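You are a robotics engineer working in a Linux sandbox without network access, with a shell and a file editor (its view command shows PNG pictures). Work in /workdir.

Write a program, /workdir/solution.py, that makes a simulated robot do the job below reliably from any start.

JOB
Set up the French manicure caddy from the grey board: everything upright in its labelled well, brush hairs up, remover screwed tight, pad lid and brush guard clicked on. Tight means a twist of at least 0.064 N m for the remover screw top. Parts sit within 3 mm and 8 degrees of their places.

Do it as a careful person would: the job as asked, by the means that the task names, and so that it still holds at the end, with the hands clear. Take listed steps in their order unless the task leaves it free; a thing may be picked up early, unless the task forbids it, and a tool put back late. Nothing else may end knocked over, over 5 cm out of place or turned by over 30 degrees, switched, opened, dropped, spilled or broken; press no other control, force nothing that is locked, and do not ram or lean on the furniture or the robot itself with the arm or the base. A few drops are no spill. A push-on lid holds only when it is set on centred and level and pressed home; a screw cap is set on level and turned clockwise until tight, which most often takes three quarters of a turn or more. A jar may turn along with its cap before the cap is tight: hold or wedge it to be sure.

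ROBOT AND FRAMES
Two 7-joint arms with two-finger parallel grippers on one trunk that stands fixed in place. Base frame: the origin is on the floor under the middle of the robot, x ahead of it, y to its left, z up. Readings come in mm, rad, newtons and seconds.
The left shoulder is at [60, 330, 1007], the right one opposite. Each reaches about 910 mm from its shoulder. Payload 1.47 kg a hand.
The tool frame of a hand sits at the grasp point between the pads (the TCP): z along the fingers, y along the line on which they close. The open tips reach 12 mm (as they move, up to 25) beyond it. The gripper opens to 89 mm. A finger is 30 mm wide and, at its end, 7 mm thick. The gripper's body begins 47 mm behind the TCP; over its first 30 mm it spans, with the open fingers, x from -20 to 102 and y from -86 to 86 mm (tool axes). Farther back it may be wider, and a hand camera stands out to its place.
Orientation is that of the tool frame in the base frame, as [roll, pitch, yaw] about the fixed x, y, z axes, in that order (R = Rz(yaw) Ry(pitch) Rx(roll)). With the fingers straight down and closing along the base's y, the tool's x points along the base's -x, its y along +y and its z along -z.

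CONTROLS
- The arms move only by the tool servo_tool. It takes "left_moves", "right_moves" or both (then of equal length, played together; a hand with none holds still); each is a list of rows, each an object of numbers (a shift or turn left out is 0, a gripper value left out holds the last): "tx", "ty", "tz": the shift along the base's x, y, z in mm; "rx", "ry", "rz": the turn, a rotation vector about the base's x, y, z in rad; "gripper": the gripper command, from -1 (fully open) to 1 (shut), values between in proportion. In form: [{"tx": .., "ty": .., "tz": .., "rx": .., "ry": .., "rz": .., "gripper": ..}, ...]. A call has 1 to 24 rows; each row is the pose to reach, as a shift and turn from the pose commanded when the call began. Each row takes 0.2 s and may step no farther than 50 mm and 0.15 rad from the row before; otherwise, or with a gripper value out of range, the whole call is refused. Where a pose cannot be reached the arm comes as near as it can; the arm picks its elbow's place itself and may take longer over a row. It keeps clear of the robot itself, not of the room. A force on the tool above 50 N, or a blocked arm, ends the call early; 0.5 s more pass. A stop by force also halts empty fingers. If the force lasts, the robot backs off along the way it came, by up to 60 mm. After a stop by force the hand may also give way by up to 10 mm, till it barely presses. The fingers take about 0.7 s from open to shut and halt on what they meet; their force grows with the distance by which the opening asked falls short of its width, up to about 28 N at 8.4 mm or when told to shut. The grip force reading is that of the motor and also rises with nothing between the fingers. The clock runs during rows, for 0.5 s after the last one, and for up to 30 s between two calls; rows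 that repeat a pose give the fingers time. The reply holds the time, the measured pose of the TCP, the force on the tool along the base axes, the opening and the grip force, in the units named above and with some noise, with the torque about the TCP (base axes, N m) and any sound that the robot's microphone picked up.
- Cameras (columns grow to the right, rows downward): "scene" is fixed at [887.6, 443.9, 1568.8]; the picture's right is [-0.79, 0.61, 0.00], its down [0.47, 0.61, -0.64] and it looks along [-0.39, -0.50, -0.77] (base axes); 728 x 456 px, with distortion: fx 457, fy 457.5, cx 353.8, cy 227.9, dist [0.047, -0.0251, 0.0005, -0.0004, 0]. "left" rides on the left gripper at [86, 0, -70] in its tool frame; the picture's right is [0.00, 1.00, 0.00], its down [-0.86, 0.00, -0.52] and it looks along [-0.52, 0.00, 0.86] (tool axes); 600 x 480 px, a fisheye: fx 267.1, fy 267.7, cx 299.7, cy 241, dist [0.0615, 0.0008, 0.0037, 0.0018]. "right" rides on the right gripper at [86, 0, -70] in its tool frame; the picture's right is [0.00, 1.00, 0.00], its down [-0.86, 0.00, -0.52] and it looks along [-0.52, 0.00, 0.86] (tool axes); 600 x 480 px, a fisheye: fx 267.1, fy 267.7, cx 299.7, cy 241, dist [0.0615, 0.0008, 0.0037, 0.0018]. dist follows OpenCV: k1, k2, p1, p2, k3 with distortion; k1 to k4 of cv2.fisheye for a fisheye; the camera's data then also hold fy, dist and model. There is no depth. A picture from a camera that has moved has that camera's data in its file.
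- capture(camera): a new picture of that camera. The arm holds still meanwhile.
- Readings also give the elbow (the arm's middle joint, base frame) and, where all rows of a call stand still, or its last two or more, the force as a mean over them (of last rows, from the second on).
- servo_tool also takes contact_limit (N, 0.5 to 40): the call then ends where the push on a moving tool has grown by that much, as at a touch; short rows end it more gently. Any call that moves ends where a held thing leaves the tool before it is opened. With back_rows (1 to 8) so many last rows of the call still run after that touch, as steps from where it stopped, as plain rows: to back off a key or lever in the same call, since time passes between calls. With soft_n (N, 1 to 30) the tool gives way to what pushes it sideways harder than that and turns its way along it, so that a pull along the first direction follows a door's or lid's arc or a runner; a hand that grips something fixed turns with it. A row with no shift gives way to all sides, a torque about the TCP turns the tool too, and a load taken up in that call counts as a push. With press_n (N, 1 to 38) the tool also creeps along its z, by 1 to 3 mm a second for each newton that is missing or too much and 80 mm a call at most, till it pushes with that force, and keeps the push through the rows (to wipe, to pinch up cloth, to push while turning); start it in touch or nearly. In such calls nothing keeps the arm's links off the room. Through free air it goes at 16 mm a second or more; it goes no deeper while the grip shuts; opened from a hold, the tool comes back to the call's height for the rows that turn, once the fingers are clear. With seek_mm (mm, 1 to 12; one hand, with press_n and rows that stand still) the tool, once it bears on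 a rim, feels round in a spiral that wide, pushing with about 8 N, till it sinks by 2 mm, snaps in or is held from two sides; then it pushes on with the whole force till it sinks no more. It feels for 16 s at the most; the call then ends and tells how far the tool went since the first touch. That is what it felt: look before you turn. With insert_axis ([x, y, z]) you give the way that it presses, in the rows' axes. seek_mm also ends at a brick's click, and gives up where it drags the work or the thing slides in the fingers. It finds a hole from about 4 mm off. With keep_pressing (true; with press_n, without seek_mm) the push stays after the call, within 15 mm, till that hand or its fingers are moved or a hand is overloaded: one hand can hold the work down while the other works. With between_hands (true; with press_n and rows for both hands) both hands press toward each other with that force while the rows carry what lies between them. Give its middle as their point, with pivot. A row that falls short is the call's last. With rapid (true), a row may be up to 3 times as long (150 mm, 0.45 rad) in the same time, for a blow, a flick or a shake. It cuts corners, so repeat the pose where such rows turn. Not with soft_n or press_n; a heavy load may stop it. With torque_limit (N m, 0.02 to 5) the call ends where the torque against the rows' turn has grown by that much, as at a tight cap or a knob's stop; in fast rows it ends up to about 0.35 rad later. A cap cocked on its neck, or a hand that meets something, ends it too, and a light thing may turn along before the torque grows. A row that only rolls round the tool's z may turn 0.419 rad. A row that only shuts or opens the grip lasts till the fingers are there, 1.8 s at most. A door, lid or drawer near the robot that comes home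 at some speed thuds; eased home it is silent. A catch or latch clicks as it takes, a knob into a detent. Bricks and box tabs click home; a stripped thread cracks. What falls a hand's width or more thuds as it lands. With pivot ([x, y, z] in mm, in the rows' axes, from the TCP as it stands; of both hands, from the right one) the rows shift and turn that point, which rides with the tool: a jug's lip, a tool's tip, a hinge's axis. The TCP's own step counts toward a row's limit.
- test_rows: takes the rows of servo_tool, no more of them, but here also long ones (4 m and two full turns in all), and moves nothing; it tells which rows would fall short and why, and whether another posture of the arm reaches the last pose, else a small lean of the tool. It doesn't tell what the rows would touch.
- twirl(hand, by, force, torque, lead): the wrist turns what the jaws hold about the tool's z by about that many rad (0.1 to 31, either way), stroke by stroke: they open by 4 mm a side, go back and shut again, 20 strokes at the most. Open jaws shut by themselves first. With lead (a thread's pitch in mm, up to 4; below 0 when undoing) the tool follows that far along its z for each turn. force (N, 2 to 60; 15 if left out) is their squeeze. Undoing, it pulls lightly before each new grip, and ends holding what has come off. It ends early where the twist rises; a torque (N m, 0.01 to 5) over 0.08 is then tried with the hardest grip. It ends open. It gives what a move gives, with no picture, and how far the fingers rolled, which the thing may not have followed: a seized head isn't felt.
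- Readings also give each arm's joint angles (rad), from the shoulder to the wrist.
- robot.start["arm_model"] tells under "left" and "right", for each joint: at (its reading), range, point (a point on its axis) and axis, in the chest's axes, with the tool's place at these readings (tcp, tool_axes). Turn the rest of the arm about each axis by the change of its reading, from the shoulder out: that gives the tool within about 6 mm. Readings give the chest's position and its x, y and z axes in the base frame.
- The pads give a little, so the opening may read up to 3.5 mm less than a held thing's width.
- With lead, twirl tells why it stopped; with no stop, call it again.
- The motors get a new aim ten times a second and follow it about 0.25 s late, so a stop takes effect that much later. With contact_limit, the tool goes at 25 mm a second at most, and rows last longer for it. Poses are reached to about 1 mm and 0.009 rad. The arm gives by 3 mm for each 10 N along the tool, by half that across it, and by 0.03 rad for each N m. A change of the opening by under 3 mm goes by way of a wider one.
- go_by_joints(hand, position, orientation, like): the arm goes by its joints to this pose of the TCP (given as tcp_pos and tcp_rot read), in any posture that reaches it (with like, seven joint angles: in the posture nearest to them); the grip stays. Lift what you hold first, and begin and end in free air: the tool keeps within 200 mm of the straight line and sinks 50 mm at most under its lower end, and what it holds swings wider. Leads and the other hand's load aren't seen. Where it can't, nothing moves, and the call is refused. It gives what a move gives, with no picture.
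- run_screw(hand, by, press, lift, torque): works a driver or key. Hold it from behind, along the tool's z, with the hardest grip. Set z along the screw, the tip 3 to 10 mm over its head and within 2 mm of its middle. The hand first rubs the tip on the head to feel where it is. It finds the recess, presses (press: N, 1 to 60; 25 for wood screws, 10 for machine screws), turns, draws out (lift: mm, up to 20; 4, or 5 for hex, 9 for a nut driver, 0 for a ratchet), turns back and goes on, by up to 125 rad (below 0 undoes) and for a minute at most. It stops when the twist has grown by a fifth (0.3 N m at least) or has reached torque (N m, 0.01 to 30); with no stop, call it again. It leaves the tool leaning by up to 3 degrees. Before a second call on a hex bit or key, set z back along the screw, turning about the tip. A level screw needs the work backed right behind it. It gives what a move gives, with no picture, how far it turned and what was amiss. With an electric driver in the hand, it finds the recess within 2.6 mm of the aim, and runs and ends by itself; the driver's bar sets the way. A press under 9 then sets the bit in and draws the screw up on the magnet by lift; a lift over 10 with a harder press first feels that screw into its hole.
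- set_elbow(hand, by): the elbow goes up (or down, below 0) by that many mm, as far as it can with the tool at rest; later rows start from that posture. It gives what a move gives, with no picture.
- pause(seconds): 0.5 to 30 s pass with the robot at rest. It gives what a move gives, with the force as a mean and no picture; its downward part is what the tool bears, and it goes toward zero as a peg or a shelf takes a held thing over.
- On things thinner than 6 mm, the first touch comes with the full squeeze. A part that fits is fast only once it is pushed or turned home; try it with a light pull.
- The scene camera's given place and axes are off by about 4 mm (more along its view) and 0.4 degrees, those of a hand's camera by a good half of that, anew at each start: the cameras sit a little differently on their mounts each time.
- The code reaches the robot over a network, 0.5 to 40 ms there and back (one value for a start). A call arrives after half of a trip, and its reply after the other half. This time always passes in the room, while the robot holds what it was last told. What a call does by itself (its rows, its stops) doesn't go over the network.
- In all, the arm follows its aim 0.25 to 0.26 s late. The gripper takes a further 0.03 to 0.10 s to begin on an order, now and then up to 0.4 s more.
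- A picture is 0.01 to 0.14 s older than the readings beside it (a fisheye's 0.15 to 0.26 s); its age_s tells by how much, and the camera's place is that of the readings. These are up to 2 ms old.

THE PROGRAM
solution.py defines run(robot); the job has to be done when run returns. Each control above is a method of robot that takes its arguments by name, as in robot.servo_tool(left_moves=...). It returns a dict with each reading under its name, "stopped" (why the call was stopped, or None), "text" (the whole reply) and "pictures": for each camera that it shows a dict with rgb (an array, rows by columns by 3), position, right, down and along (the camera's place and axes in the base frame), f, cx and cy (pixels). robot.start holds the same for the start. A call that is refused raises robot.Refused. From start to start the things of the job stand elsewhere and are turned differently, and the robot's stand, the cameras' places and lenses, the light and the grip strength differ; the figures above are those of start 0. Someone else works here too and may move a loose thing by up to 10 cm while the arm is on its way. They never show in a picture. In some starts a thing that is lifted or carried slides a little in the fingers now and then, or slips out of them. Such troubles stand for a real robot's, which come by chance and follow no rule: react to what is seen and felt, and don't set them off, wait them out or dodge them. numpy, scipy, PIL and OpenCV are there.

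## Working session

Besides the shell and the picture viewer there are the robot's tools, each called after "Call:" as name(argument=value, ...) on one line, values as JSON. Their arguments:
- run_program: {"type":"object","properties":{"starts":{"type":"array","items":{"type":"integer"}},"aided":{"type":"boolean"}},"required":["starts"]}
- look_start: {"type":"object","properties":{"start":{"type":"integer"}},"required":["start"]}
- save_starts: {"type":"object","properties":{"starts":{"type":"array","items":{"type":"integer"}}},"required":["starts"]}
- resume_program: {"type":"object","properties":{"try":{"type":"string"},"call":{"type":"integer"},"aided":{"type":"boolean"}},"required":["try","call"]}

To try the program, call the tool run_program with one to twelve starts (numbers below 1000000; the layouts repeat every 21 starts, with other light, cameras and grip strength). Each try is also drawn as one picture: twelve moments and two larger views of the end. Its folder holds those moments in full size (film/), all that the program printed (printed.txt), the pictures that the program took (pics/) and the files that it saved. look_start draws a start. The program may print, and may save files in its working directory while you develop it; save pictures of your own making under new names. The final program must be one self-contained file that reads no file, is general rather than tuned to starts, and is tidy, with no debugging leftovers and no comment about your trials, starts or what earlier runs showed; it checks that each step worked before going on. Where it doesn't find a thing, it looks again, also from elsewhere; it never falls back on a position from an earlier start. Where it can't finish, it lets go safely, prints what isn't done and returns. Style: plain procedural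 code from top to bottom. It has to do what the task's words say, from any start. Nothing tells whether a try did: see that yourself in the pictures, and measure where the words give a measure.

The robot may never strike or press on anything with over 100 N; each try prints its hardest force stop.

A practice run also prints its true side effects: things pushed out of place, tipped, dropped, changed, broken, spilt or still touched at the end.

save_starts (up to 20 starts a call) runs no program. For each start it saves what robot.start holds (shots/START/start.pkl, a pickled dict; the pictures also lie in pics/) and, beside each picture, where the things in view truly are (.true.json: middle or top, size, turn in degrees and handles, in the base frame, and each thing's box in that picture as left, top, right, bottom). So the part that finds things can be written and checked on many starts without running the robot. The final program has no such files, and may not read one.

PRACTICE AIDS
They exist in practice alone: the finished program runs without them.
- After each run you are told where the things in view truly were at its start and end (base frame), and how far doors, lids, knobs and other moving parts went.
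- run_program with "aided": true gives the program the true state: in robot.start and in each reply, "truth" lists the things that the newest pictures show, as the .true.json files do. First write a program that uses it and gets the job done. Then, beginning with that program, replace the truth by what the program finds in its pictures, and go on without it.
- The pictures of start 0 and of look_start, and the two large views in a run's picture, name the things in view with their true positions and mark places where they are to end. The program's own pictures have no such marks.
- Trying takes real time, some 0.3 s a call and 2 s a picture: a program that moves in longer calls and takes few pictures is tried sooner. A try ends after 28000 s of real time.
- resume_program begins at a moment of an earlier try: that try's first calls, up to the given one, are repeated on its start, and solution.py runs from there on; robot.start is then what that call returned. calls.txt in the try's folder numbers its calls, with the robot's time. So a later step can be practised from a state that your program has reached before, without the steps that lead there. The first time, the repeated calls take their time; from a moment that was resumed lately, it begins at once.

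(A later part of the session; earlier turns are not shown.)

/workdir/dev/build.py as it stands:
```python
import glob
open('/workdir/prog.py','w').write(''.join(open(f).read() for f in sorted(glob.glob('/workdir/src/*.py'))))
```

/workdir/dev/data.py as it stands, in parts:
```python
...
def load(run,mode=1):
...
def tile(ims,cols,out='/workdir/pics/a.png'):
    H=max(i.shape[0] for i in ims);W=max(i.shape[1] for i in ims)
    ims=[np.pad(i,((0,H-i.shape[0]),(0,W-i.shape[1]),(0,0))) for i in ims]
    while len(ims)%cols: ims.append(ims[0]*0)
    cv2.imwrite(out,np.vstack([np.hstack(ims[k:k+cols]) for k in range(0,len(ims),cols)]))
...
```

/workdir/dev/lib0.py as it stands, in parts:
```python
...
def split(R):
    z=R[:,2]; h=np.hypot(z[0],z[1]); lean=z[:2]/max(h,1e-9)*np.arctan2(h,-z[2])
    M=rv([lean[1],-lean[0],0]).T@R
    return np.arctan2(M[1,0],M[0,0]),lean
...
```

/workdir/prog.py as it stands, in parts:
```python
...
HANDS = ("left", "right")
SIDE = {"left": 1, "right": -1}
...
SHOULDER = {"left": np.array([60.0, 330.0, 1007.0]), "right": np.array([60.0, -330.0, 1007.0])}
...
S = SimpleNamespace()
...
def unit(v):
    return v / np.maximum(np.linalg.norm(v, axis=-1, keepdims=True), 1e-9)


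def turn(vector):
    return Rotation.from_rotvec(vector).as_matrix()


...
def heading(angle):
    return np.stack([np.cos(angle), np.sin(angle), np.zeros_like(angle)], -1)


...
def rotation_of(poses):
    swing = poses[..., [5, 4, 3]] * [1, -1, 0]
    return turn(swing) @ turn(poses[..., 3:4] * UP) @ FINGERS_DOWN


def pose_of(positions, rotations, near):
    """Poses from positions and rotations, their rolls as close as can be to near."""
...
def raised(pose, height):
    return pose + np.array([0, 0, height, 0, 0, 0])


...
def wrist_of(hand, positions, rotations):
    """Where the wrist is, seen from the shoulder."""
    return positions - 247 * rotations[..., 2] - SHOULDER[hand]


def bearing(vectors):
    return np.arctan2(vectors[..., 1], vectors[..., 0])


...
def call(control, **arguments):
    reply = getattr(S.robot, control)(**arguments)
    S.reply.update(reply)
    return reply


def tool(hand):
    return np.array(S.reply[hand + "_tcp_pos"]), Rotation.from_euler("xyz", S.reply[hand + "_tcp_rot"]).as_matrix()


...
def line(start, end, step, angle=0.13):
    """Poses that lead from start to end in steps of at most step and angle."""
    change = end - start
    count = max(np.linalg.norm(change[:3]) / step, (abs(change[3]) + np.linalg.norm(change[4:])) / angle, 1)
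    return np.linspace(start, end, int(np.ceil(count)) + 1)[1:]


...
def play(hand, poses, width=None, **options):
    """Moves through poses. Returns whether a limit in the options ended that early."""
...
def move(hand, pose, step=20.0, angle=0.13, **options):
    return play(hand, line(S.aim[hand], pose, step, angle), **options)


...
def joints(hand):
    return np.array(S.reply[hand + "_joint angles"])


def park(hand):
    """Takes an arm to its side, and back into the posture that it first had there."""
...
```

View /workdir/pics/a.png

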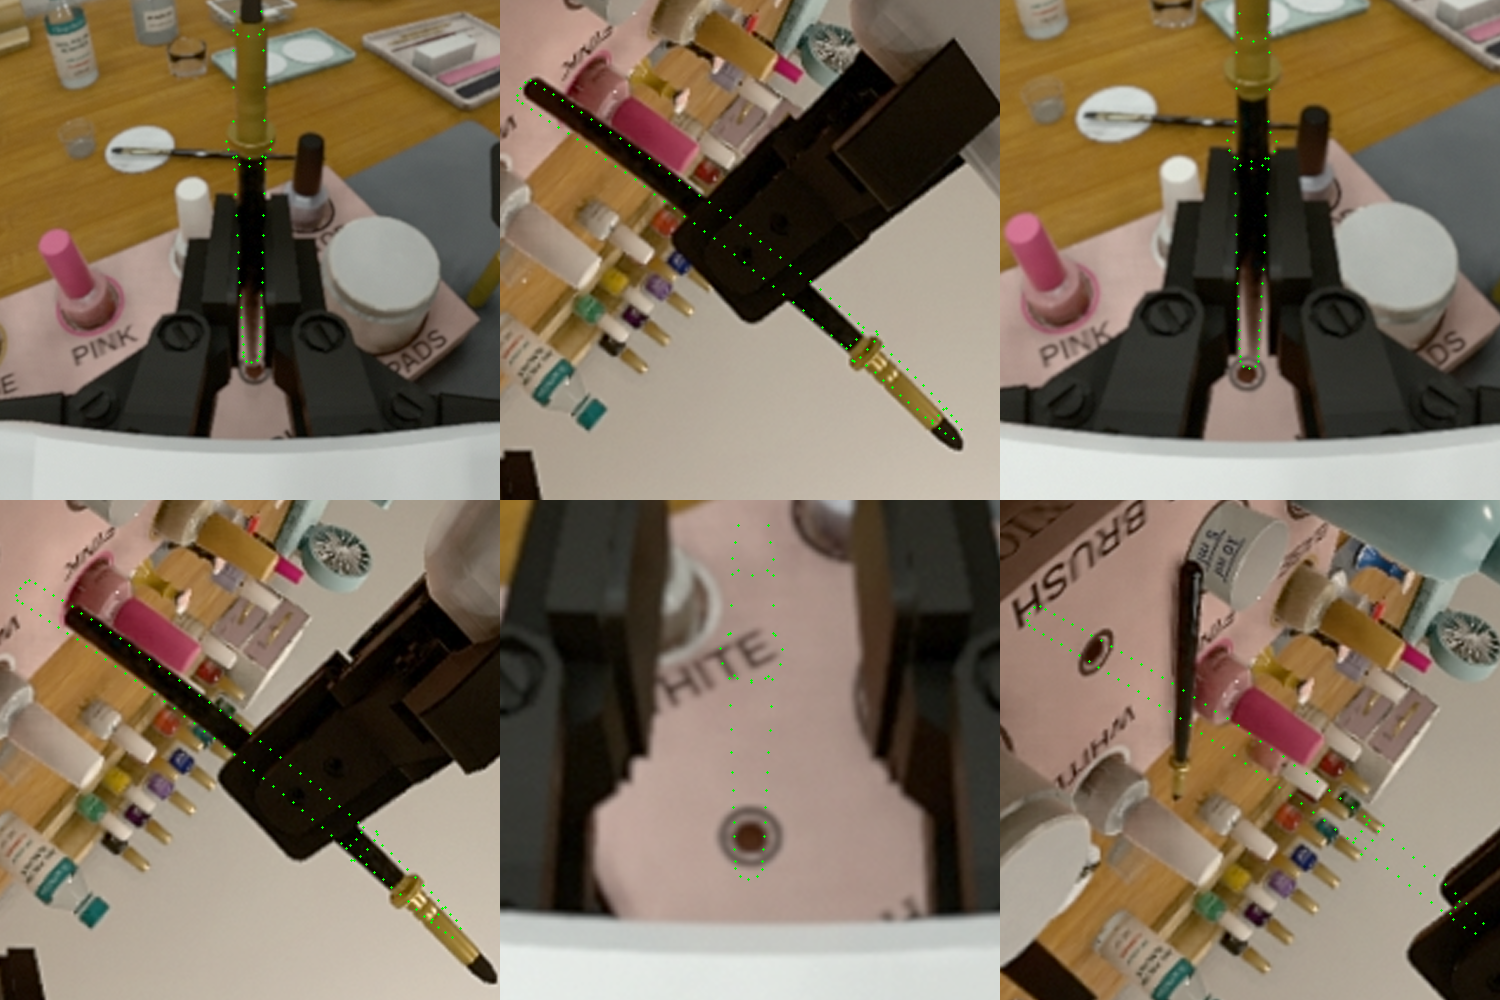

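```bash
cd /workdir && awk '/first_reachable remover/{f=1} f{print; n++} n>52{exit}' runs/013_start50/log.txt | cut -c1-250; ls runs/013_start50/film; grep first_reach runs/013_start*/log.txt | grep -v "pitch 0 " | cut -c10-200
```

```text
    first_reachable remover right cost 2.7 (best 2.7) pitch 80 w60 pick [ 539.89 -318.34  798.81   -1.52    0.17    0.2 ] put [459.4  185.72 845.48   0.87   0.9    1.07]
remover: right hand, to its place
#422 t553 r carry_out>pick_up>travel n7 p[538.8, -317.3, 916.1] F[0.1, 0.2, 0.1] Mz0.02 w60.2   
#423 t554 r carry_out>pick_up>look n1 p[539.0, -317.0, 916.0] F[-0.8, -1.2, -0.2] Mz-0.02 w60.2   
#424 capture right carry_out>pick_up>look>capture
    examine remover 0.73 moved 1.6
#425 t556 r carry_out>pick_up>travel n9 p[540.2, -318.3, 916.1] F[0.0, -0.1, -0.2] Mz-0.02 w60.2   
#426 t557 r carry_out>pick_up>look n1 p[540.2, -317.8, 916.2] F[-0.2, -0.7, 0.2] Mz-0.01 w60.2   
#427 capture right carry_out>pick_up>look>capture
    examine remover 0.71 moved 1.0
#428 t559 r carry_out>pick_up>move n4 p[538.9, -317.9, 843.1] F[-1.1, 0.4, -0.3] Mz0.02 w60.2   
#429 t561 r carry_out>pick_up>creep>move n6 p[539.0, -317.0, 821.0] F[0.2, 0.7, -0.5] Mz-0.02 w60.2 {'contact_limit': 5}  
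#430 t562 r carry_out>pick_up>creep>move n6 p[540.3, -317.9, 799.6] F[-0.2, 0.7, 0.2] Mz0.02 w60.2 {'contact_limit': 5}  
#431 t564 r carry_out>pick_up>set_opening n1 p[540.4, -317.8, 799.6] F[-1.0, 0.4, 0.0] Mz0.00 w42.0   
    in_hand [-61.31   0.    29.57] [ 0.99  0.   -0.17]
#432 t565 r carry_out>carry_over>move n3 p[539.8, -318.1, 812.5] F[0.2, 0.4, -0.6] Mz-0.01 w42.0   
#433 t570 r carry_out>carry_over>travel n22 p[488.9, 6.6, 921.2] F[-0.2, 0.0, -1.2] Mz-0.01 w42.0   
#434 t574 r carry_out>carry_over>travel n10 p[462.8, 169.6, 904.4] F[-0.2, -0.4, -0.2] Mz-0.05 w42.0  right hand out of reach, approached as far as the arm can: row 10 (row 10: joint 5 at its end (1 is at the shoulder); short by 19.0 mm and 0.07 rad)
#436 t579 l carry_out>carry_over>watch>travel n22 p[408.5, 310.5, 929.2] F[-0.3, -0.6, 0.7] Mz-0.01 w19.5   
#437 t580 l carry_out>carry_over>watch>travel n2 p[415.9, 300.2, 930.4] F[0.8, 0.5, -0.2] Mz-0.03 w19.5   
#438 t581 l carry_out>carry_over>watch>move n2 p[416.5, 300.6, 892.8] F[0.0, 0.0, 0.8] Mz0.01 w19.5   
    watch True [416.31 300.52 892.14  -2.09   0.68  -0.18]
#439 t582 r carry_out>fit_in>move n4 p[462.2, 170.5, 903.5] F[0.5, 0.4, -0.3] Mz-0.02 w42.0 {'contact_limit': 5} right hand out of reach, approached as far as the arm can: row 1 (row 1: joint 5 at its end (1 is at the shoulder); short by 7.0 mm and 0
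#440 t583 r carry_out>fit_in n1 p[461.7, 171.5, 903.3] F[0.2, -0.1, -0.1] Mz0.02 w42.0   
#441 capture right carry_out>fit_in>measure_hold>joint_views>capture
#442 capture left carry_out>fit_in>measure_hold>joint_views>capture
    measure_hold ['right', 'left'] [-61.91   0.17  31.91] [ 0.98  0.   -0.19] caddy [496.34 100.01 796.69  -0.  ]
#443 t584 r carry_out>fit_in>lower>creep>move n9 p[461.7, 171.5, 903.3] F[1.2, -0.3, -0.2] Mz0.02 w42.0 {'contact_limit': 5} right hand out of reach, approached as far as the arm can: row 1 (row 1: the arm would meet the robot's body; short by 3.0 mm
#444 t585 r carry_out>fit_in>lower>creep>move n10 p[461.8, 171.4, 903.3] F[-0.3, 0.3, -0.6] Mz0.01 w42.0 {'contact_limit': 5} right hand out of reach, approached as far as the arm can: row 1 (row 1: the arm would meet the robot's body; short by 4.0 m
#445 t586 r carry_out>fit_in>lower>creep>move n16 p[461.7, 171.5, 903.3] F[-0.2, -0.4, -1.4] Mz0.00 w42.0 {'contact_limit': 5} right hand out of reach, approached as far as the arm can: row 1 (row 1: the arm would meet the robot's body; short by 4.0 
    lower off [  0.42 -11.78  55.62]
#446 t589 r carry_out>fit_in n2 p[464.5, 168.5, 905.9] F[0.0, -0.5, -1.1] Mz0.01 w42.0 {'press_n': 5, 'seek_mm': 3, 'insert_axis': [0, 0, -1]} right hand out of reach, approached as far as the arm can: row 1, 2 (row 1: the arm would meet the robot's 
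#447 t590 r carry_out>fit_in>creep>move n16 p[464.6, 168.4, 903.8] F[1.0, 0.1, -1.1] Mz-0.03 w42.0 {'contact_limit': 5} right hand out of reach, approached as far as the arm can: row 2 (row 2: the arm would meet the robot's body; short by 5.0 mm and 
#448 t591 r carry_out>fit_in>move n4 p[464.6, 168.3, 903.9] F[-0.1, -0.1, -0.8] Mz-0.01 w42.0 {'contact_limit': 5} right hand out of reach, approached as far as the arm can: row 1 (row 1: the arm would meet the robot's body; short by 8.0 mm and 0.017
#449 t592 r carry_out>fit_in n1 p[464.6, 168.3, 903.9] F[0.2, -0.2, -0.6] Mz0.01 w42.0  hardest press of base, trunk or arm so far: 103 N | stops so far: 1 
#450 capture right carry_out>fit_in>measure_hold>joint_views>capture
#451 capture left carry_out>fit_in>measure_hold>joint_views>capture
    measure_hold ['right', 'left'] [-62.     0.03  32.09] [ 0.98  0.   -0.19] caddy [496.77  99.77 796.52  -0.  ]
#452 t592 r carry_out>fit_in>lower>creep>move n10 p[464.6, 168.3, 903.9] F[-0.7, 0.7, -0.9] Mz0.01 w42.0 {'contact_limit': 5} right hand out of reach, approached as far as the arm can: row 1 (row 1: the arm would meet the robot's body; short by 4.0 m
#453 t593 r carry_out>fit_in>lower>creep>move n11 p[464.6, 168.3, 903.9] F[0.3, 0.4, -0.8] Mz0.00 w42.0 {'contact_limit': 5} right hand out of reach, approached as far as the arm can: row 1 (row 1: the arm would meet the robot's body; short by 4.0 mm
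#454 t594 r carry_out>fit_in>lower>creep>move n16 p[464.6, 168.3, 903.9] F[0.0, -0.5, -0.7] Mz0.03 w42.0 {'contact_limit': 5} right hand out of reach, approached as far as the arm can: row 1 (row 1: the arm would meet the robot's body; short by 4.0 m
    lower off [  2.5  -14.04  56.34]
#455 t597 r carry_out>fit_in n2 p[464.6, 167.9, 904.3] F[0.4, -0.2, -0.1] Mz-0.03 w42.0 {'press_n': 5, 'seek_mm': 3, 'insert_axis': [0, 0, -1]} right hand out of reach, approached as far as the arm can: row 1, 2 (row 1: the arm would meet the robot's
#456 t598 r carry_out>fit_in>creep>move n15 p[464.8, 168.1, 903.7] F[-0.4, -0.1, -0.2] Mz0.04 w42.0 {'contact_limit': 5} right hand out of reach, approached as far as the arm can: row 1 (row 1: the arm would meet the robot's body; short by 4.0 mm and
#457 t598 r carry_out>fit_in>move n4 p[464.8, 168.1, 903.7] F[-0.3, -0.3, -1.1] Mz-0.01 w42.0 {'contact_limit': 5} right hand out of reach, approached as far as the arm can: row 1 (row 1: the arm would meet the robot's body; short by 8.0 mm and 0.017
#458 t599 r carry_out>fit_in n1 p[464.8, 168.1, 903.7] F[0.0, 0.0, -1.2] Mz0.00 w42.0  hardest press of base, trunk or arm so far: 103 N | stops so far: 2 
#459 capture right carry_out>fit_in>measure_hold>joint_views>capture
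#460 capture left carry_out>fit_in>measure_hold>joint_views>capture
    measure_hold ['right', 'left'] [-61.79   0.19  31.9 ] [ 0.98  0.   -0.19] caddy [496.76  99.87 796.51  -0.  ]
#461 t600 r carry_out>fit_in>lower>creep>move n10 p[464.9, 168.0, 903.7] F[0.0, 0.3, -1.2] Mz0.00 w42.0 {'contact_limit': 5} right hand out of reach, approached as far as the arm can: row 1 (row 1: the arm would meet the robot's body; short by 3.0 mm
#462 t601 r carry_out>fit_in>lower>creep>move n11 p[464.8, 168.1, 903.7] F[0.0, 0.3, -0.4] Mz0.02 w42.0 {'contact_limit': 5} right hand out of reach, approached as far as the arm can: row 1 (row 1: the arm would meet the robot's body; short by 4.0 mm
#463 t601 r carry_out>fit_in>lower>creep>move n16 p[464.8, 168.0, 903.7] F[0.1, 0.1, -1.2] Mz-0.01 w42.0 {'contact_limit': 5} right hand out of reach, approached as far as the arm can: row 1 (row 1: the arm would meet the robot's body; short by 4.0 m
    lower off [  2.49 -14.4   56.42]
00_0s.png
01_34s.png
02_71s.png
03_122s.png
04_178s.png
05_250s.png
06_389s.png
07_551s.png
08_718s.png
09_839s.png
10_979s.png
11_1130s.png
start42/log.txt:    first_reachable base coat left cost 0.3 (best 0.3) pitch 12 w35 pick [682.96 280.41 828.31  -0.18   0.21  -0.03] put [687.33   0.4  849.    -0.52   0.18  -0.1 ]
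start42/log.txt:    first_reachable pink polish right cost 0.3 (best 0.3) pitch 12 w35 pick [593.38  76.11 834.49   0.52   0.18   0.11] put [687.11 -68.37 849.23   0.35   0.2    0.07]
start42/log.txt:    first_reachable white polish left cost 0.7 (best 0.7) pitch 24 w35 pick [684.01 203.71 833.33  -0.18   0.41  -0.07] put [ 685.16 -129.13  848.14   -0.7     0.32   -0.27]
start42/log.txt:    first_reachable top coat right cost 0.9 (best 0.9) pitch 36 w35 pick [600.6  243.43 825.67   0.87   0.4    0.49] put [ 681.71 -202.26  846.6     0.35    0.59    0.21]
start42/log.txt:    first_reachable brush left cost 5.7 (best 5.7) pitch 90 w17 pick [512.82  96.63 799.79  -1.57   0.35   0.01] put [ 602.47 -118.28  847.38   -0.35    1.48   -0.54]
start43/log.txt:    first_reachable brush left cost 2.4 (best 2.4) pitch 80 w25 pick [419.69 294.22 795.32  -1.57  -0.     0.18] put [508.07  81.85 850.09  -0.52   1.21  -0.7 ]
start45/log.txt:    first_reachable brush left cost 2.4 (best 2.4) pitch 80 w25 pick [419.39 144.27 795.23  -1.57   0.     0.18] put [509.97 -65.82 849.64  -0.7    1.07  -0.9 ]
start46/log.txt:    first_reachable base coat left cost 0.3 (best 0.3) pitch 12 w35 pick [658.   448.7  828.61   0.17   0.22   0.05] put [737.08 199.43 849.13  -0.17   0.21  -0.04]
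start46/log.txt:    first_reachable pink polish left cost 0.3 (best 0.3) pitch 12 w35 pick [543.34 127.82 834.75  -0.35   0.19  -0.07] put [737.09 133.5  849.03  -0.35   0.2   -0.07]
start46/log.txt:    first_reachable white polish left cost 0.4 (best 0.4) pitch 12 w35 pick [636.93 296.62 834.44  -0.     0.21   0.01] put [736.87  67.78 848.98  -0.35   0.2   -0.07]
start46/log.txt:    first_reachable top coat left cost 0.6 (best 0.6) pitch 24 w35 pick [705.86 336.45 833.68  -0.     0.43   0.01] put [734.38   3.6  848.04  -0.52   0.36  -0.21]
start46/log.txt:    first_reachable remover left cost 0.6 (best 0.6) pitch 24 w60 pick [ 663.69 -104.71  840.34   -0.7     0.32   -0.27] put [665.59 200.57 855.05  -0.17   0.41  -0.07]
start46/log.txt:    first_reachable pad tub right cost 0.3 (best 0.3) pitch 12 w74 pick [ 590.75 -170.01  819.93    0.35    0.2     0.07] put [670.8    5.69 833.65   0.52   0.18   0.1 ]
start46/log.txt:    first_reachable brush left cost 2.4 (best 2.4) pitch 80 w25 pick [569.56 294.04 795.33  -1.57  -0.     0.18] put [657.55  79.9  850.02  -0.35   1.31  -0.48]
start46/log.txt:    first_reachable brush guard right cost 0.6 (best 0.6) pitch 24 w30 pick [ 643.52 -198.66  815.1     0.17    0.4     0.08] put [664.53  71.5  937.78   0.52   0.37   0.21]
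start48/log.txt:    first_reachable white polish left cost 0.3 (best 0.3) pitch 12 w35 pick [567.86 399.95 828.71   0.17   0.21   0.04] put [637.13 -31.48 848.66  -0.52   0.18  -0.1 ]
start48/log.txt:    first_reachable top coat left cost 0.3 (best 0.3) pitch 12 w35 pick [596.66 217.29 834.94  -0.18   0.21  -0.03] put [637.35 -97.16 848.69  -0.7    0.16  -0.13]
start48/log.txt:    first_reachable top coat left cost 0.3 (best 0.3) pitch 12 w35 pick [604.   184.91 834.78  -0.17   0.22  -0.05] put [637.35 -97.16 848.69  -0.7    0.16  -0.13]
start48/log.txt:    first_reachable pink polish left cost 2.6 (best 2.6) pitch 60 w35 pick [544.34 403.46 791.83   1.64   0.03  -0.51] put [622.86  35.71 844.2   -0.17   1.03  -0.18]
start48/log.txt:    first_reachable pink polish left cost 10.6 (best 10.6) pitch 80 w35 pick [497.64 442.02 795.68   3.4    0.23  -0.3 ] put [459.92 -36.01 824.11  -0.7    1.07  -0.9 ]
start48/log.txt:    first_reachable brush left cost 3.3 (best 3.3) pitch 90 w25 pick [466.17 196.96 799.75  -1.57   0.17   0.  ] put [553.81 -15.46 847.31  -0.52   1.36  -0.79]
start49/log.txt:    first_reachable white polish left cost 0.3 (best 0.3) pitch 12 w35 pick [644.97 305.64 834.64  -0.     0.22   0.  ] put [687.27  67.78 848.79  -0.35   0.2   -0.07]
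start49/log.txt:    first_reachable top coat left cost 0.3 (best 0.3) pitch 12 w35 pick [588.89 503.2  828.76   0.35   0.21   0.08] put [687.45   2.14 849.05  -0.52   0.18  -0.1 ]
start49/log.txt:    first_reachable pink polish left cost 2.4 (best 2.4) pitch 60 w35 pick [547.71 489.84 792.67   2.23   0.3   -0.39] put [672.95 135.56 844.4   -0.17   1.03  -0.18]
start49/log.txt:    first_reachable remover left cost 0.6 (best 0.6) pitch 24 w60 pick [ 668.67 -117.6   840.71   -0.7     0.32   -0.27] put [615.57 200.69 855.13  -0.17   0.41  -0.07]
start49/log.txt:    first_reachable brush left cost 2.5 (best 2.5) pitch 80 w25 pick [519.77 294.   795.2   -1.57   0.     0.19] put [607.52  79.87 849.66  -0.35   1.31  -0.48]
start49/log.txt:    first_reachable brush guard right cost 0.3 (best 0.3) pitch 12 w30 pick [ 687.12 -192.32  815.97    0.18    0.2     0.03] put [618.78  72.79 938.94   0.7    0.15   0.13]
start50/log.txt:    first_reachable remover right cost 2.7 (best 2.7) pitch 80 w60 pick [ 539.89 -318.34  798.81   -1.52    0.17    0.2 ] put [459.4  185.72 845.48   0.87   0.9    1.07]
start50/log.txt:    first_reachable remover left cost 3.2 (best 3.2) pitch 80 w52 pick [587.66 366.76 793.76   1.78   0.04  -0.19] put [458.6  204.71 844.7   -0.35   1.31  -0.48]
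start50/log.txt:    first_reachable brush left cost 2.8 (best 2.8) pitch 90 w25 pick [367.04 296.72 795.46  -1.57   0.17   0.01] put [458.38  82.17 847.2   -0.52   1.36  -0.79]
start51/log.txt:    first_reachable brush left cost 2.4 (best 2.4) pitch 80 w25 pick [419.7  243.92 795.21  -1.57   0.     0.18] put [508.3   31.94 849.57  -0.52   1.21  -0.7 ]
start51/log.txt:    first_reachable white polish left cost 10.5 (best 10.5) pitch 80 w35 pick [600.01 446.   794.99   0.83   0.15  -0.36] put [412.94 -43.25 823.8   -0.87   0.9   -1.07]
```

View /workdir/runs/013_start50/film.png

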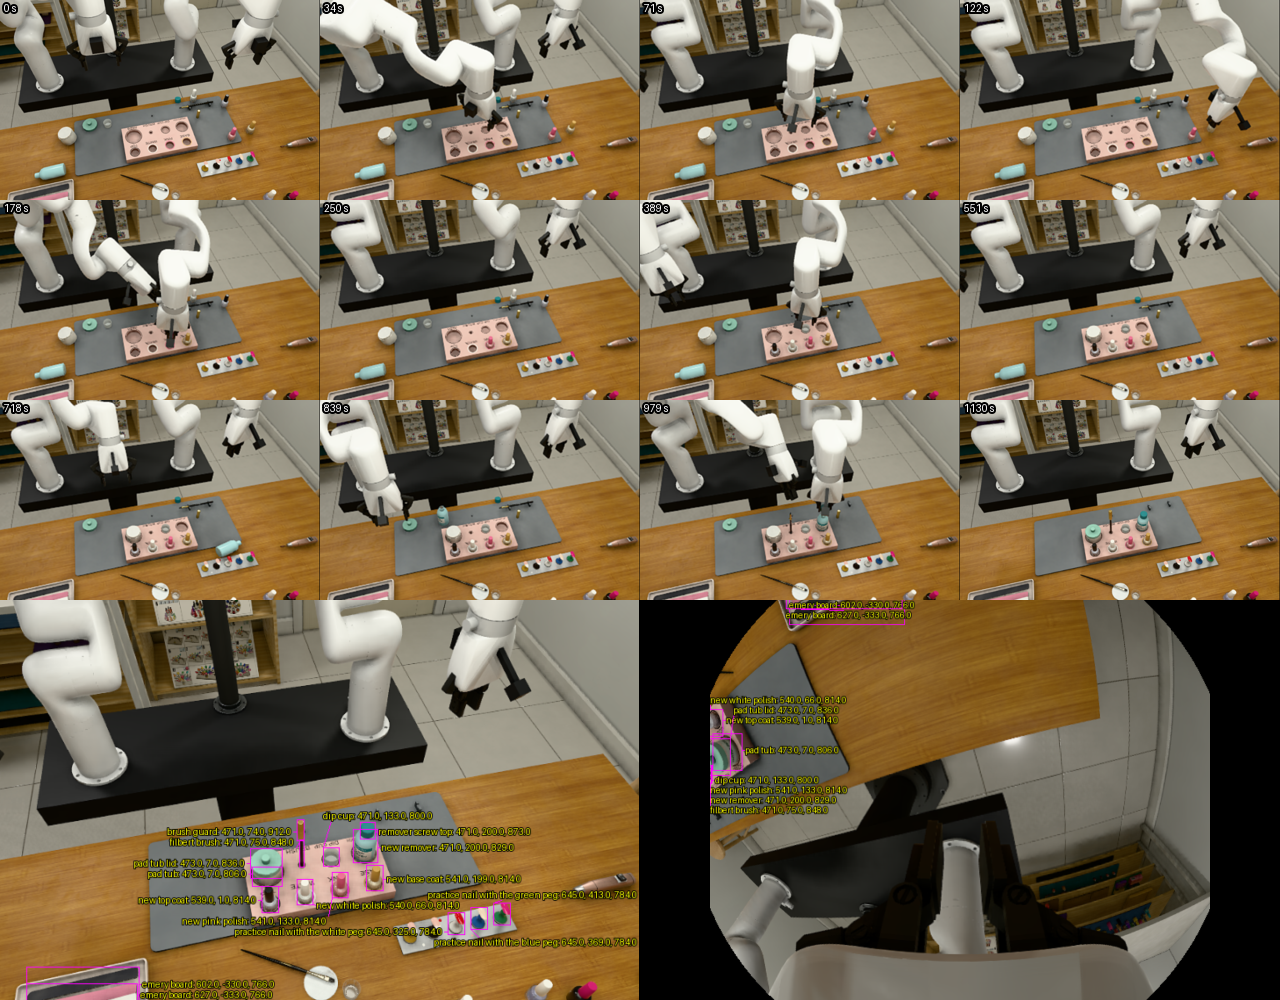

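```bash
cd /workdir && cat dev/t9.py; python3 - <<'E'
import pickle,glob
d=pickle.load(open('shots/0/start.pkl','rb')) if glob.glob('shots/0/start.pkl') else pickle.load(open(sorted(glob.glob('shots/*/start.pkl'))[0],'rb'))
print(d.keys())
import pprint; pprint.pprint(d['arm_model'],width=200)
E
cat solution.py
```

```text
from data import *
import time
for run in (RUNS if len(sys.argv)<2 else [r for r in RUNS if r[-2:] in sys.argv[1:]]):
    V,T=calibrated(run); S.places=dict(true_places(run,V,T)); S.relayed=set()
    print('---',run[-2:],S.caddy[:2])
    for n in sum(STAGES,()):
        for k in range(2):
            t=time.time(); P=best_plan(n); 
            if not P: print(n,'NONE',S.places[n]); break
            p=P[0]
            print('%-12s %.1fs n%d %s cost %.1f final %d pitch %.0f os %.1f w%d'%(n,time.time()-t,len(P),p.hand,p.cost,p.final,np.degrees(np.arcsin(p.hold[1][0])),finger_reach(GRIPS[n][1])-(p.hold[0]+GRIPS[n][0]*p.hold[1])[2],p.width),p.pick[:2].round(),p.pick[3:],p.put[:2].round(),p.put[3:])
            S.places[n]=p.goal
            if p.final: break
            S.relayed.add(n)
dict_keys(['stopped', 'text', 'time_s', 'left_tcp_pos', 'left_tcp_rot', 'left_force', 'left_moment', 'left_grip_width', 'left_finger_force', 'left_joint angles', 'left_elbow', 'right_tcp_pos', 'right_tcp_rot', 'right_force', 'right_moment', 'right_grip_width', 'right_finger_force', 'right_joint angles', 'right_elbow', 'chest position', 'chest axes', 'pictures', 'arm_model'])
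{'left': {'at': [1.06692, -0.44925, -0.39497, 2.05582, -0.16825, 1.50535, -2.42304],
          'axis': [[0.0, 0.0, -1.0], [0.8757, 0.4828, 0.0], [0.2097, -0.3803, -0.9008], [0.641, 0.7492, -0.1671], [-0.751, 0.6571, 0.0653], [0.6585, 0.7526, 0.0], [0.0, 0.0001, 1.0]],
          'point': [[60.0, 330.0, 0.0], [60.0, 330.0, 0.0], [-1.4, 441.4, 263.9], [37.3, 412.9, 285.0], [306.8, 194.4, 338.9], [306.8, 194.4, 338.9], [364.0, 144.3, 241.9]],
          'range': [[-3.05433, 3.05433], [-2.02458, 2.05949], [-3.05433, 3.05433], [-0.05236, 3.15905], [-3.05433, 3.05433], [-1.65806, 3.10669], [-3.05433, 3.05433]],
          'slides': [False, False, False, False, False, False, False],
          'tcp': [364.1, 144.3, 92.1],
          'tool_axes': [[-1.0, 0.0002, 0.0], [0.0002, 1.0, -0.0001], [0.0, -0.0001, -1.0]]},
 'right': {'at': [1.36345, -0.63094, -0.80477, 2.18637, -0.44419, 1.4378, -2.41274],
           'axis': [[0.0, 0.0, 1.0], [-0.9786, 0.2059, 0.0], [-0.1214, -0.5772, 0.8075], [-0.5587, 0.7122, 0.4251], [0.74, 0.6595, -0.1323], [-0.6654, 0.7465, -0.0009], [0.0009, -0.0005, -1.0]],
           'point': [[60.0, -330.0, 0.0], [60.0, -330.0, 0.0], [24.4, -499.1, 236.6], [67.5, -478.2, 258.1], [350.0, -270.9, 282.1], [350.0, -270.9, 282.1], [406.8, -220.4, 185.2]],
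           'range': [[-3.05433, 3.05433], [-2.02458, 2.05949], [-3.05433, 3.05433], [-0.05236, 3.15905], [-3.05433, 3.05433], [-1.65806, 3.10669], [-3.05433, 3.05433]],
           'slides': [False, False, False, False, False, False, False],
           'tcp': [406.9, -220.5, 35.4],
           'tool_axes': [[-1.0, 0.0009, -0.0009], [0.0009, 1.0, -0.0005], [0.0009, -0.0005, -1.0]]}}
import sys; sys.path.insert(0,'/workdir/dev')
from wrap import run
```

```bash
cd /workdir && cat > dev/exp1.py <<'E'
import sys,pickle; sys.path.insert(0,'/workdir')
import numpy as np
from prog import *
import prog
np.set_printoptions(suppress=True,precision=2,linewidth=200)
def run(robot):
    S.robot, S.reply, S.caddy, S.load, S.snapped = robot, dict(robot.start), None, None, False
    S.aim, S.posture = {}, {}
    for hand in HANDS:
        roll = bearing(wrist_of(hand, *tool(hand))) + SIDE[hand] * joints(hand)[6]
        S.aim[hand] = pose_of(*tool(hand), roll)
    for hand in HANDS: park(hand)
    log=open('log.txt','w',buffering=1); rec=[]
    h='left'; home=S.aim[h].copy()
    def note(tag):
        r=S.reply; rec.append((tag,S.aim[h].copy(),tool(h),joints(h),r['left_elbow']))
        print(tag,S.aim[h],joints(h),np.round(r['left_elbow']), r['text'].split('\n')[0][:150] if 'reach' in r['text'] else '',file=log)
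    for x,y in ((470,80),(650,-100)):
        for d in (-0.9,-0.5,0,0.5):
            b=bearing(np.array([x,y,0])-SHOULDER[h])+d
            move(h,np.r_[x,y,940,b,0,0],45); note('%d %.1f'%(x,d))
            for l in (0.5,0.8,1.1,1.4):
                move(h,np.r_[x,y,940,b,l*heading(b)[:2]],45); note('  ')
                if 'out of reach' in S.reply['text']: break
            play(h,np.tile(S.aim[h],(10,1))); note(' still')
            try:
                move(h,raised(S.aim[h],100),30); note(' up')
                call("go_by_joints", hand=h, position=home[:3].tolist(), like=S.posture[h].tolist(), orientation=Rotation.from_matrix(rotation_of(home)).as_euler("xyz").tolist())
                S.aim[h]=pose_of(*tool(h),home[3]); note(' home t%.0f'%S.reply['time_s'])
            except Exception as e:
                print(e,file=log); park(h)
    pickle.dump(rec,open('rec.pkl','wb'))
E
python3 dev/build.py; cat > solution.py <<'E'
import sys; sys.path.insert(0,'/workdir/dev')
from exp1 import run
E
```

```text
(no output)
```

Call:
run_program(starts=[0], aided=true)

```text
start 0: the program ran to its end; ended at 140 s after 68 calls; force stops 0; side effects: none; picture: runs/014_start0/film.png
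truly, at the start (base frame, mm): new white polish middle [690.0, 203.0, 800.0], turned -123.0 degrees; new top coat middle [606.0, 250.0, 794.0], turned -9.0 degrees; new base coat middle [686.0, 280.0, 794.0], turned -71.0 degrees; new pink polish middle [596.0, 78.0, 800.0], turned -43.0 degrees; new remover middle [641.0, -278.0, 815.0], turned 103.0 degrees; dip cup middle [543.0, 275.0, 773.0], turned 31.0 degrees; pad tub middle [660.0, -432.0, 790.0], turned -23.0 degrees; filbert brush middle [519.0, 95.0, 781.0], turned 2.0 degrees; remover screw top middle [548.0, -226.0, 775.0], turned -17.0 degrees; pad tub lid middle [498.0, -35.0, 778.0], turned -176.0 degrees; brush guard middle [551.0, 89.0, 789.0], turned 72.0 degrees; grey work board middle [600.0, -100.0, 771.0], turned -90.0 degrees; caddy block middle [647.0, -100.0, 781.0], turned -90.0 degrees
truly, at the end (base frame, mm): new white polish middle [690.0, 203.0, 800.0], turned -123.0 degrees; new top coat middle [606.0, 250.0, 794.0], turned -9.0 degrees; new base coat middle [686.0, 280.0, 794.0], turned -71.0 degrees; new pink polish middle [596.0, 78.0, 800.0], turned -43.0 degrees; new remover middle [641.0, -278.0, 815.0], turned 103.0 degrees; dip cup middle [543.0, 275.0, 773.0], turned 31.0 degrees; pad tub middle [660.0, -432.0, 790.0], turned -23.0 degrees; filbert brush middle [519.0, 95.0, 781.0], turned 2.0 degrees; remover screw top middle [548.0, -226.0, 775.0], turned -17.0 degrees; pad tub lid middle [498.0, -35.0, 778.0], turned -176.0 degrees; brush guard middle [551.0, 89.0, 789.0], turned 72.0 degrees
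```

```bash
cd /workdir && cut -c1-230 runs/014_start0/log.txt
```

```text
470 -0.9 [470.    80.   940.    -1.45   0.     0.  ] [ 0.51  0.06  0.04  2.05 -0.    1.03 -0.9 ] [ 123.  293. 1295.] 
   [470.    80.   940.    -1.45   0.06  -0.5 ] [ 0.44 -0.08 -0.04  2.31  0.65  0.75 -1.49] [  86.  321. 1302.] 
   [470.    80.   940.    -1.45   0.1   -0.79] [ 0.43 -0.08 -0.12  2.38  1.11  0.8  -1.94] [  87.  325. 1303.] 
   [470.    80.   940.    -1.45   0.14  -1.09] [ 0.38 -0.01 -0.19  2.42  1.45  1.02 -2.3 ] [ 110.  323. 1303.] 
   [470.    80.   940.    -1.45   0.17  -1.39] [ 0.31  0.13 -0.24  2.44  1.66  1.34 -2.56] [ 148.  315. 1290.] 
 still [470.    80.   940.    -1.45   0.17  -1.39] [ 0.31  0.13 -0.24  2.44  1.66  1.35 -2.56] [ 148.  315. 1290.] 
 up [ 470.     80.   1040.     -1.45    0.17   -1.39] [ 0.31 -0.12 -0.22  2.42  1.56  1.28 -2.29] [  79.  336. 1304.] 
 home t28 [ 329.8  420.2 1029.7    0.3    0.    -0. ] [-0.07 -0.69 -0.19  2.45 -0.12  1.38  0.11] [ -87.  329. 1264.] 
470 -0.5 [470.    80.   940.    -1.05   0.     0.  ] [ 0.43  0.07  0.12  2.04 -0.01  1.04 -0.5 ] [ 123.  294. 1294.] 
   [470.    80.   940.    -1.05   0.25  -0.43] [ 0.45 -0.15  0.04  2.44  0.57  0.49 -1.01] [  66.  325. 1304.] 
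   [470.    80.   940.    -1.05   0.4   -0.69] [ 0.61 -0.19 -0.1   2.52  1.35  0.37 -1.75] [  60.  335. 1306.] 
   [470.    80.   940.    -1.05   0.55  -0.95] [ 0.59 -0.17 -0.19  2.58  1.94  0.59 -2.38] [  64.  340. 1305.] 
   [470.    80.   940.    -1.05   0.7   -1.21] [ 0.53 -0.08 -0.28  2.67  2.18  1.03 -2.71] [  92.  330. 1302.] 
 still [470.    80.   940.    -1.05   0.7   -1.21] [ 0.53 -0.08 -0.28  2.67  2.17  1.03 -2.7 ] [  92.  330. 1302.] 
 up [ 470.     80.   1040.     -1.05    0.7    -1.21] [ 0.57 -0.37 -0.26  2.62  2.01  0.77 -2.41] [  19.  372. 1298.] 
 home t43 [ 330.   420.2 1029.9    0.3   -0.     0. ] [-0.07 -0.69 -0.19  2.44 -0.12  1.38  0.11] [ -84.  328. 1268.] 
470 0.0 [470.    80.   940.    -0.55   0.     0.  ] [ 0.34  0.06  0.2   2.05 -0.02  1.03  0.01] [ 122.  295. 1293.] 
   [470.    80.   940.    -0.55   0.43  -0.26] [ 0.36 -0.19  0.19  2.53  0.11  0.3  -0.08] [  50.  323. 1306.] 
   [470.    80.   940.    -0.55   0.68  -0.42] [ 0.74 -0.17 -0.12  2.74  0.27 -0.24 -0.23] [  64.  334. 1303.] 
   [470.    80.   940.    -0.55   0.94  -0.57] [ 0.89  0.05 -0.34  2.85 -0.01 -0.85  0.02] [ 111.  290. 1296.] 
   [470.    80.   940.    -0.55   1.2   -0.73] [ 0.85  0.44 -0.31  2.78 -0.   -1.46  0.13] [ 185.  212. 1250.] 
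 still [470.    80.   940.    -0.55   1.2   -0.73] [ 0.85  0.44 -0.31  2.78 -0.   -1.46  0.13] [ 185.  213. 1252.] 
 up [ 470.     80.   1040.     -0.55    1.2    -0.73] [ 0.88 -0.07 -0.32  2.86  0.03 -1.06 -0.03] [  91.  316. 1302.] 
 home t60 [ 329.1  420.5 1030.     0.3    0.    -0. ] [-0.06 -0.7  -0.2   2.44 -0.13  1.38  0.11] [ -86.  329. 1265.] 
470 0.5 [470.    80.   940.    -0.05   0.     0.  ] [ 0.27  0.07  0.28  2.05 -0.02  1.03  0.52] [ 121.  298. 1296.] 
   [470.    80.   940.    -0.05   0.5   -0.02] [ 0.24 -0.16  0.36  2.45 -0.47  0.46  0.94] [  57.  313. 1305.] 
   [470.    80.   940.    -0.05   0.8   -0.04] [-0.01 -0.22  0.57  2.54 -1.26  0.27  1.7 ] [  39.  301. 1302.] 
   [470.    80.   940.    -0.05   1.1   -0.05] [-0.04 -0.22  0.72  2.56 -1.94  0.5   2.44] [  34.  294. 1299.] 
   [470.    80.   940.    -0.05   1.4   -0.07] [ 0.01 -0.1   0.84  2.66 -2.17  0.99  2.74] [  64.  292. 1302.] 
 still [470.    80.   940.    -0.05   1.4   -0.07] [ 0.01 -0.1   0.84  2.66 -2.17  0.99  2.74] [  67.  292. 1302.] 
 up [ 470.     80.   1040.     -0.05    1.4    -0.07] [ 0.02 -0.46  0.7   2.6  -2.01  0.59  2.53] [ -35.  299. 1289.] 
 home t74 [ 329.5  419.7 1029.7    0.3    0.    -0. ] [-0.06 -0.7  -0.19  2.45 -0.12  1.38  0.11] [ -89.  331. 1264.] 
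650 -0.9 [631.9  -70.2  945.6   -1.42   0.    -0.  ] [ 0.56  1.08  0.19  0.46 -0.17  1.61 -0.78] [ 293.  168. 1100.] time_s: 77.8
   [ 650.   -100.    940.     -1.53    0.02   -0.5 ] [ 0.29  0.79  0.38  1.15  0.17  0.96 -1.08] [ 290.  240. 1180.] 
   [ 650.   -100.    940.     -1.53    0.03   -0.8 ] [ 0.07  0.77  0.6   1.39  0.44  0.71 -1.37] [ 294.  286. 1186.] 
   [ 650.   -100.    940.     -1.53    0.05   -1.1 ] [-0.15  0.88  0.86  1.5   0.68  0.59 -1.72] [ 312.  328. 1164.] 
   [ 650.   -100.    940.     -1.53    0.06   -1.4 ] [-0.32  1.11  1.09  1.53  0.85  0.56 -2.06] [ 333.  370. 1116.] 
 still [ 650.   -100.    940.     -1.53    0.06   -1.4 ] [-0.32  1.11  1.09  1.53  0.85  0.56 -2.06] [ 335.  372. 1117.] 
 up [ 650.   -100.   1040.     -1.53    0.06   -1.4 ] [-0.34  0.93  1.13  1.51  0.84  0.61 -1.87] [ 309.  368. 1160.] 
 home t92 [ 329.4  420.6 1029.4    0.3    0.    -0. ] [-0.06 -0.69 -0.2   2.44 -0.12  1.38  0.11] [ -88.  330. 1266.] 
650 -0.5 [631.9  -71.2  945.6   -1.05   0.    -0.  ] [ 0.57  1.11  0.18  0.4  -0.16  1.64 -0.41] [ 295.  165. 1090.] time_s: 95.1
   [ 650.   -100.    940.     -1.13    0.21   -0.45] [ 0.32  0.67  0.35  1.39  0.07  0.69 -0.63] [ 261.  247. 1207.] 
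   [ 650.   -100.    940.     -1.13    0.34   -0.72] [ 0.07  0.65  0.64  1.66  0.31  0.27 -0.93] [ 266.  284. 1214.] 
   [ 650.   -100.    940.     -1.13    0.47   -0.99] [-0.29  0.95  1.13  1.8   0.36 -0.09 -1.3 ] [ 312.  357. 1157.] 
   [ 650.   -100.    940.     -1.13    0.6    -1.27] [-0.45  1.45  1.42  1.87  0.08 -0.28 -1.53] [ 347.  410. 1034.] 
 still [ 650.   -100.    940.     -1.13    0.6    -1.27] [-0.45  1.45  1.42  1.87  0.08 -0.28 -1.53] [ 345.  407. 1035.] 
 up [ 650.   -100.   1040.     -1.13    0.6    -1.27] [-0.46  1.17  1.45  1.86  0.19 -0.21 -1.37] [ 326.  407. 1116.] 
 home t109 [ 329.6  420.3 1030.4    0.3    0.     0. ] [-0.07 -0.69 -0.19  2.44 -0.12  1.38  0.11] [ -88.  330. 1263.] 
650 0.0 [631.9  -70.2  943.2   -0.58  -0.     0.  ] [ 0.57  1.1   0.19  0.41 -0.17  1.63  0.07] [ 296.  167. 1092.] time_s: 112.4
   [ 650.   -100.    940.     -0.63    0.4    -0.29] [ 0.4   0.62  0.29  1.48 -0.27  0.58  0.16] [ 247.  235. 1218.] 
   [ 650.   -100.    940.     -0.63    0.65   -0.47] [ 0.47  0.55  0.14  1.76 -0.39  0.05  0.31] [ 230.  235. 1231.] 
   [ 650.   -100.    940.     -0.63    0.89   -0.65] [ 0.82  0.63 -0.3   1.88 -0.3  -0.48  0.4 ] [ 217.  186. 1214.] 
   [ 650.   -100.    940.     -0.63    1.13   -0.82] [ 0.91  0.83 -0.39  1.86 -0.05 -0.92  0.31] [ 231.  144. 1166.] 
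 still [ 650.   -100.    940.     -0.63    1.13   -0.82] [ 0.91  0.83 -0.39  1.86 -0.05 -0.92  0.31] [ 231.  144. 1166.] 
 up [ 650.   -100.   1040.     -0.63    1.13   -0.82] [ 0.91  0.59 -0.39  1.91 -0.12 -0.73  0.29] [ 200.  178. 1225.] 
 home t124 [ 329.   419.6 1030.2    0.3    0.     0. ] [-0.07 -0.7  -0.19  2.45 -0.13  1.38  0.11] [ -86.  331. 1266.] 
650 0.5 [631.7 -69.3 944.1  -0.1  -0.    0. ] [ 0.56  1.1   0.21  0.41 -0.19  1.64  0.55] [ 296.  171. 1095.] time_s: 128.1
   [ 650.   -100.    940.     -0.13    0.5    -0.06] [ 0.55  0.65  0.19  1.37 -0.54  0.76  0.86] [ 242.  206. 1208.] 
   [ 650.   -100.    940.     -0.13    0.79   -0.1 ] [ 0.73  0.56 -0.07  1.6  -0.95  0.43  1.32] [ 211.  198. 1225.] 
   [ 650.   -100.    940.     -0.13    1.09   -0.14] [ 1.01  0.6  -0.41  1.65 -1.62  0.35  2.09] [ 185.  170. 1219.] 
   [ 650.   -100.    940.     -0.13    1.39   -0.18] [ 1.13  0.65 -0.46  1.71 -2.1   0.63  2.63] [ 175.  144. 1213.] 
 still [ 650.   -100.    940.     -0.13    1.39   -0.18] [ 1.13  0.65 -0.46  1.71 -2.1   0.63  2.62] [ 172.  149. 1216.] 
 up [ 650.   -100.   1040.     -0.13    1.39   -0.18] [ 1.12  0.47 -0.46  1.69 -1.96  0.56  2.35] [ 156.  183. 1248.] 
 home t140 [ 329.5  419.9 1029.4    0.3    0.     0. ] [-0.07 -0.69 -0.19  2.45 -0.13  1.38  0.11] [ -88.  330. 1265.] 
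```

```bash
cd /workdir && cat > dev/t13.py <<'E'
from data import *
rec=pickle.load(open('runs/014_start0/rec.pkl','rb'))
M=pickle.load(open('shots/0/start.pkl','rb')); chest=np.array(M['chest position']); M=M['arm_model']['left']
print(chest)
at,AX,PT=np.array(M['at']),unit(np.array(M['axis'])),np.array(M['point'])+chest
def fk(q):
    R=np.eye(3); t=np.zeros(3); axes=[];pts=[]
    for k in range(7):
        axes.append(R@AX[k]); pts.append(R@PT[k]+t)
        r=turn(AX[k]*(q[k]-at[k])); t=t+R@(PT[k]-r@PT[k]); R=R@r
    return R@(np.array(M['tcp'])+chest)+t, R@np.array(M['tool_axes']).T, np.array(axes), np.array(pts)
for tag,aim,(p,R),q,e in rec[:6]:
    a,b,_,pts=fk(q); print(a-p,np.abs(b-R).max().round(3),pts[3]-e)
def follow(q,poses,W,L,lam,it):
    for pose in poses:
        for _ in range(it):
            p,R,ax,pts=fk(q)
            err=np.r_[(pose[:3]-p)/L,Rotation.from_matrix(rotation_of(pose)@R.T).as_rotvec()]
            J=np.vstack([np.cross(ax,p-pts).T/L,ax.T])
            q=q+W*(J.T@np.linalg.solve((J*W)@J.T+lam**2*np.eye(6),err))
    return q
for W,L,lam,it in [(np.ones(7),1000,.01,3),(np.ones(7),1000,.05,5),(np.ones(7),300,.05,3)]:
    errs=[]
    for a,b in zip(rec,rec[1:]):
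        if 'home' in b[0] or b[0].startswith('650'): continue
        q=follow(a[3],line(a[1],b[1],22,.065),W,L,lam,it); errs.append(q-b[3])
    errs=np.array(errs); print(L,lam,np.abs(errs).mean(0),np.abs(errs).max(0))
    if lam==.01: print(np.abs(errs).max(1))
E
OMP_NUM_THREADS=1 python3 dev/t13.py
```

```text
[   0.    -0.  1006.8]
[0.58 0.15 0.41] 0.002 [-2.96  0.68  0.96]
[-0.06 -0.34  0.07] 0.002 [ 2.12 -2.37  1.38]
[ 0.19  0.41 -0.45] 0.002 [ 1.93 -1.94  0.15]
[-0.5  -0.08 -1.09] 0.002 [-1.31 -2.04 -2.69]
[-0.46 -0.27 -0.68] 0.003 [0.56 0.03 0.83]
[-0.6  -0.22 -0.3 ] 0.002 [0.56 0.03 0.83]
1000 0.01 [0.02 0.02 0.01 0.04 0.01 0.02 0.01] [0.35 1.03 0.07 1.98 0.15 0.9  0.03]
[0.01 0.   0.   0.01 0.   0.01 0.02 0.01 0.01 0.01 0.01 0.01 0.03 0.01 0.01 0.04 0.02 0.01 0.01 0.02 0.01 0.01 0.01 0.02 0.01 0.01 0.01 0.07 0.01 0.01 0.01 0.01 0.01
 1.98 0.01 0.02 0.02 0.01 0.03 0.03 0.01 0.02 0.01 0.01 0.02 0.06 0.01 0.01 0.01 0.01 0.03]
1000 0.05 [0.02 0.02 0.01 0.04 0.01 0.02 0.01] [0.34 1.04 0.08 1.98 0.12 0.9  0.05]
300 0.05 [0.02 0.02 0.01 0.04 0.01 0.02 0.01] [0.35 1.04 0.08 1.98 0.13 0.9  0.03]
```

```bash
cd /workdir && ls runs/014_start0/film runs/014_start0/pics | head -30; cat start0/pics/000_scene.json | head -c 600; python3 - <<'E'
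import cv2,glob,numpy as np
fs=sorted(glob.glob('/workdir/runs/014_start0/film/*.png'))
ims=[cv2.imread(f) for f in fs]; print(ims[0].shape)
ims=[i[:330,:600] for i in ims[1:10]]
cv2.imwrite('/workdir/pics/a.png',np.vstack([np.hstack(ims[k:k+3]) for k in (0,3,6)]))
E
```

```text
runs/014_start0/film:
00_0s.png
01_13s.png
02_25s.png
03_39s.png
04_52s.png
05_66s.png
06_74s.png
07_87s.png
08_101s.png
09_115s.png
10_128s.png
11_140s.png

runs/014_start0/pics:
000_left.json
000_left.png
000_right.json
000_right.png
000_scene.json
000_scene.png
{"position": [887.6, 443.9, 1568.8], "right": [-0.7902, 0.6129, 0.0], "down": [0.4716, 0.608, -0.6387], "along": [-0.3914, -0.5047, -0.7695], "f": 457.0, "cx": 353.8, "cy": 227.9, "fy": 457.5, "dist": [0.047, -0.0251, 0.0005, -0.0004, 0], "model": "radial", "age_s": 0.055}(400, 640, 3)
```

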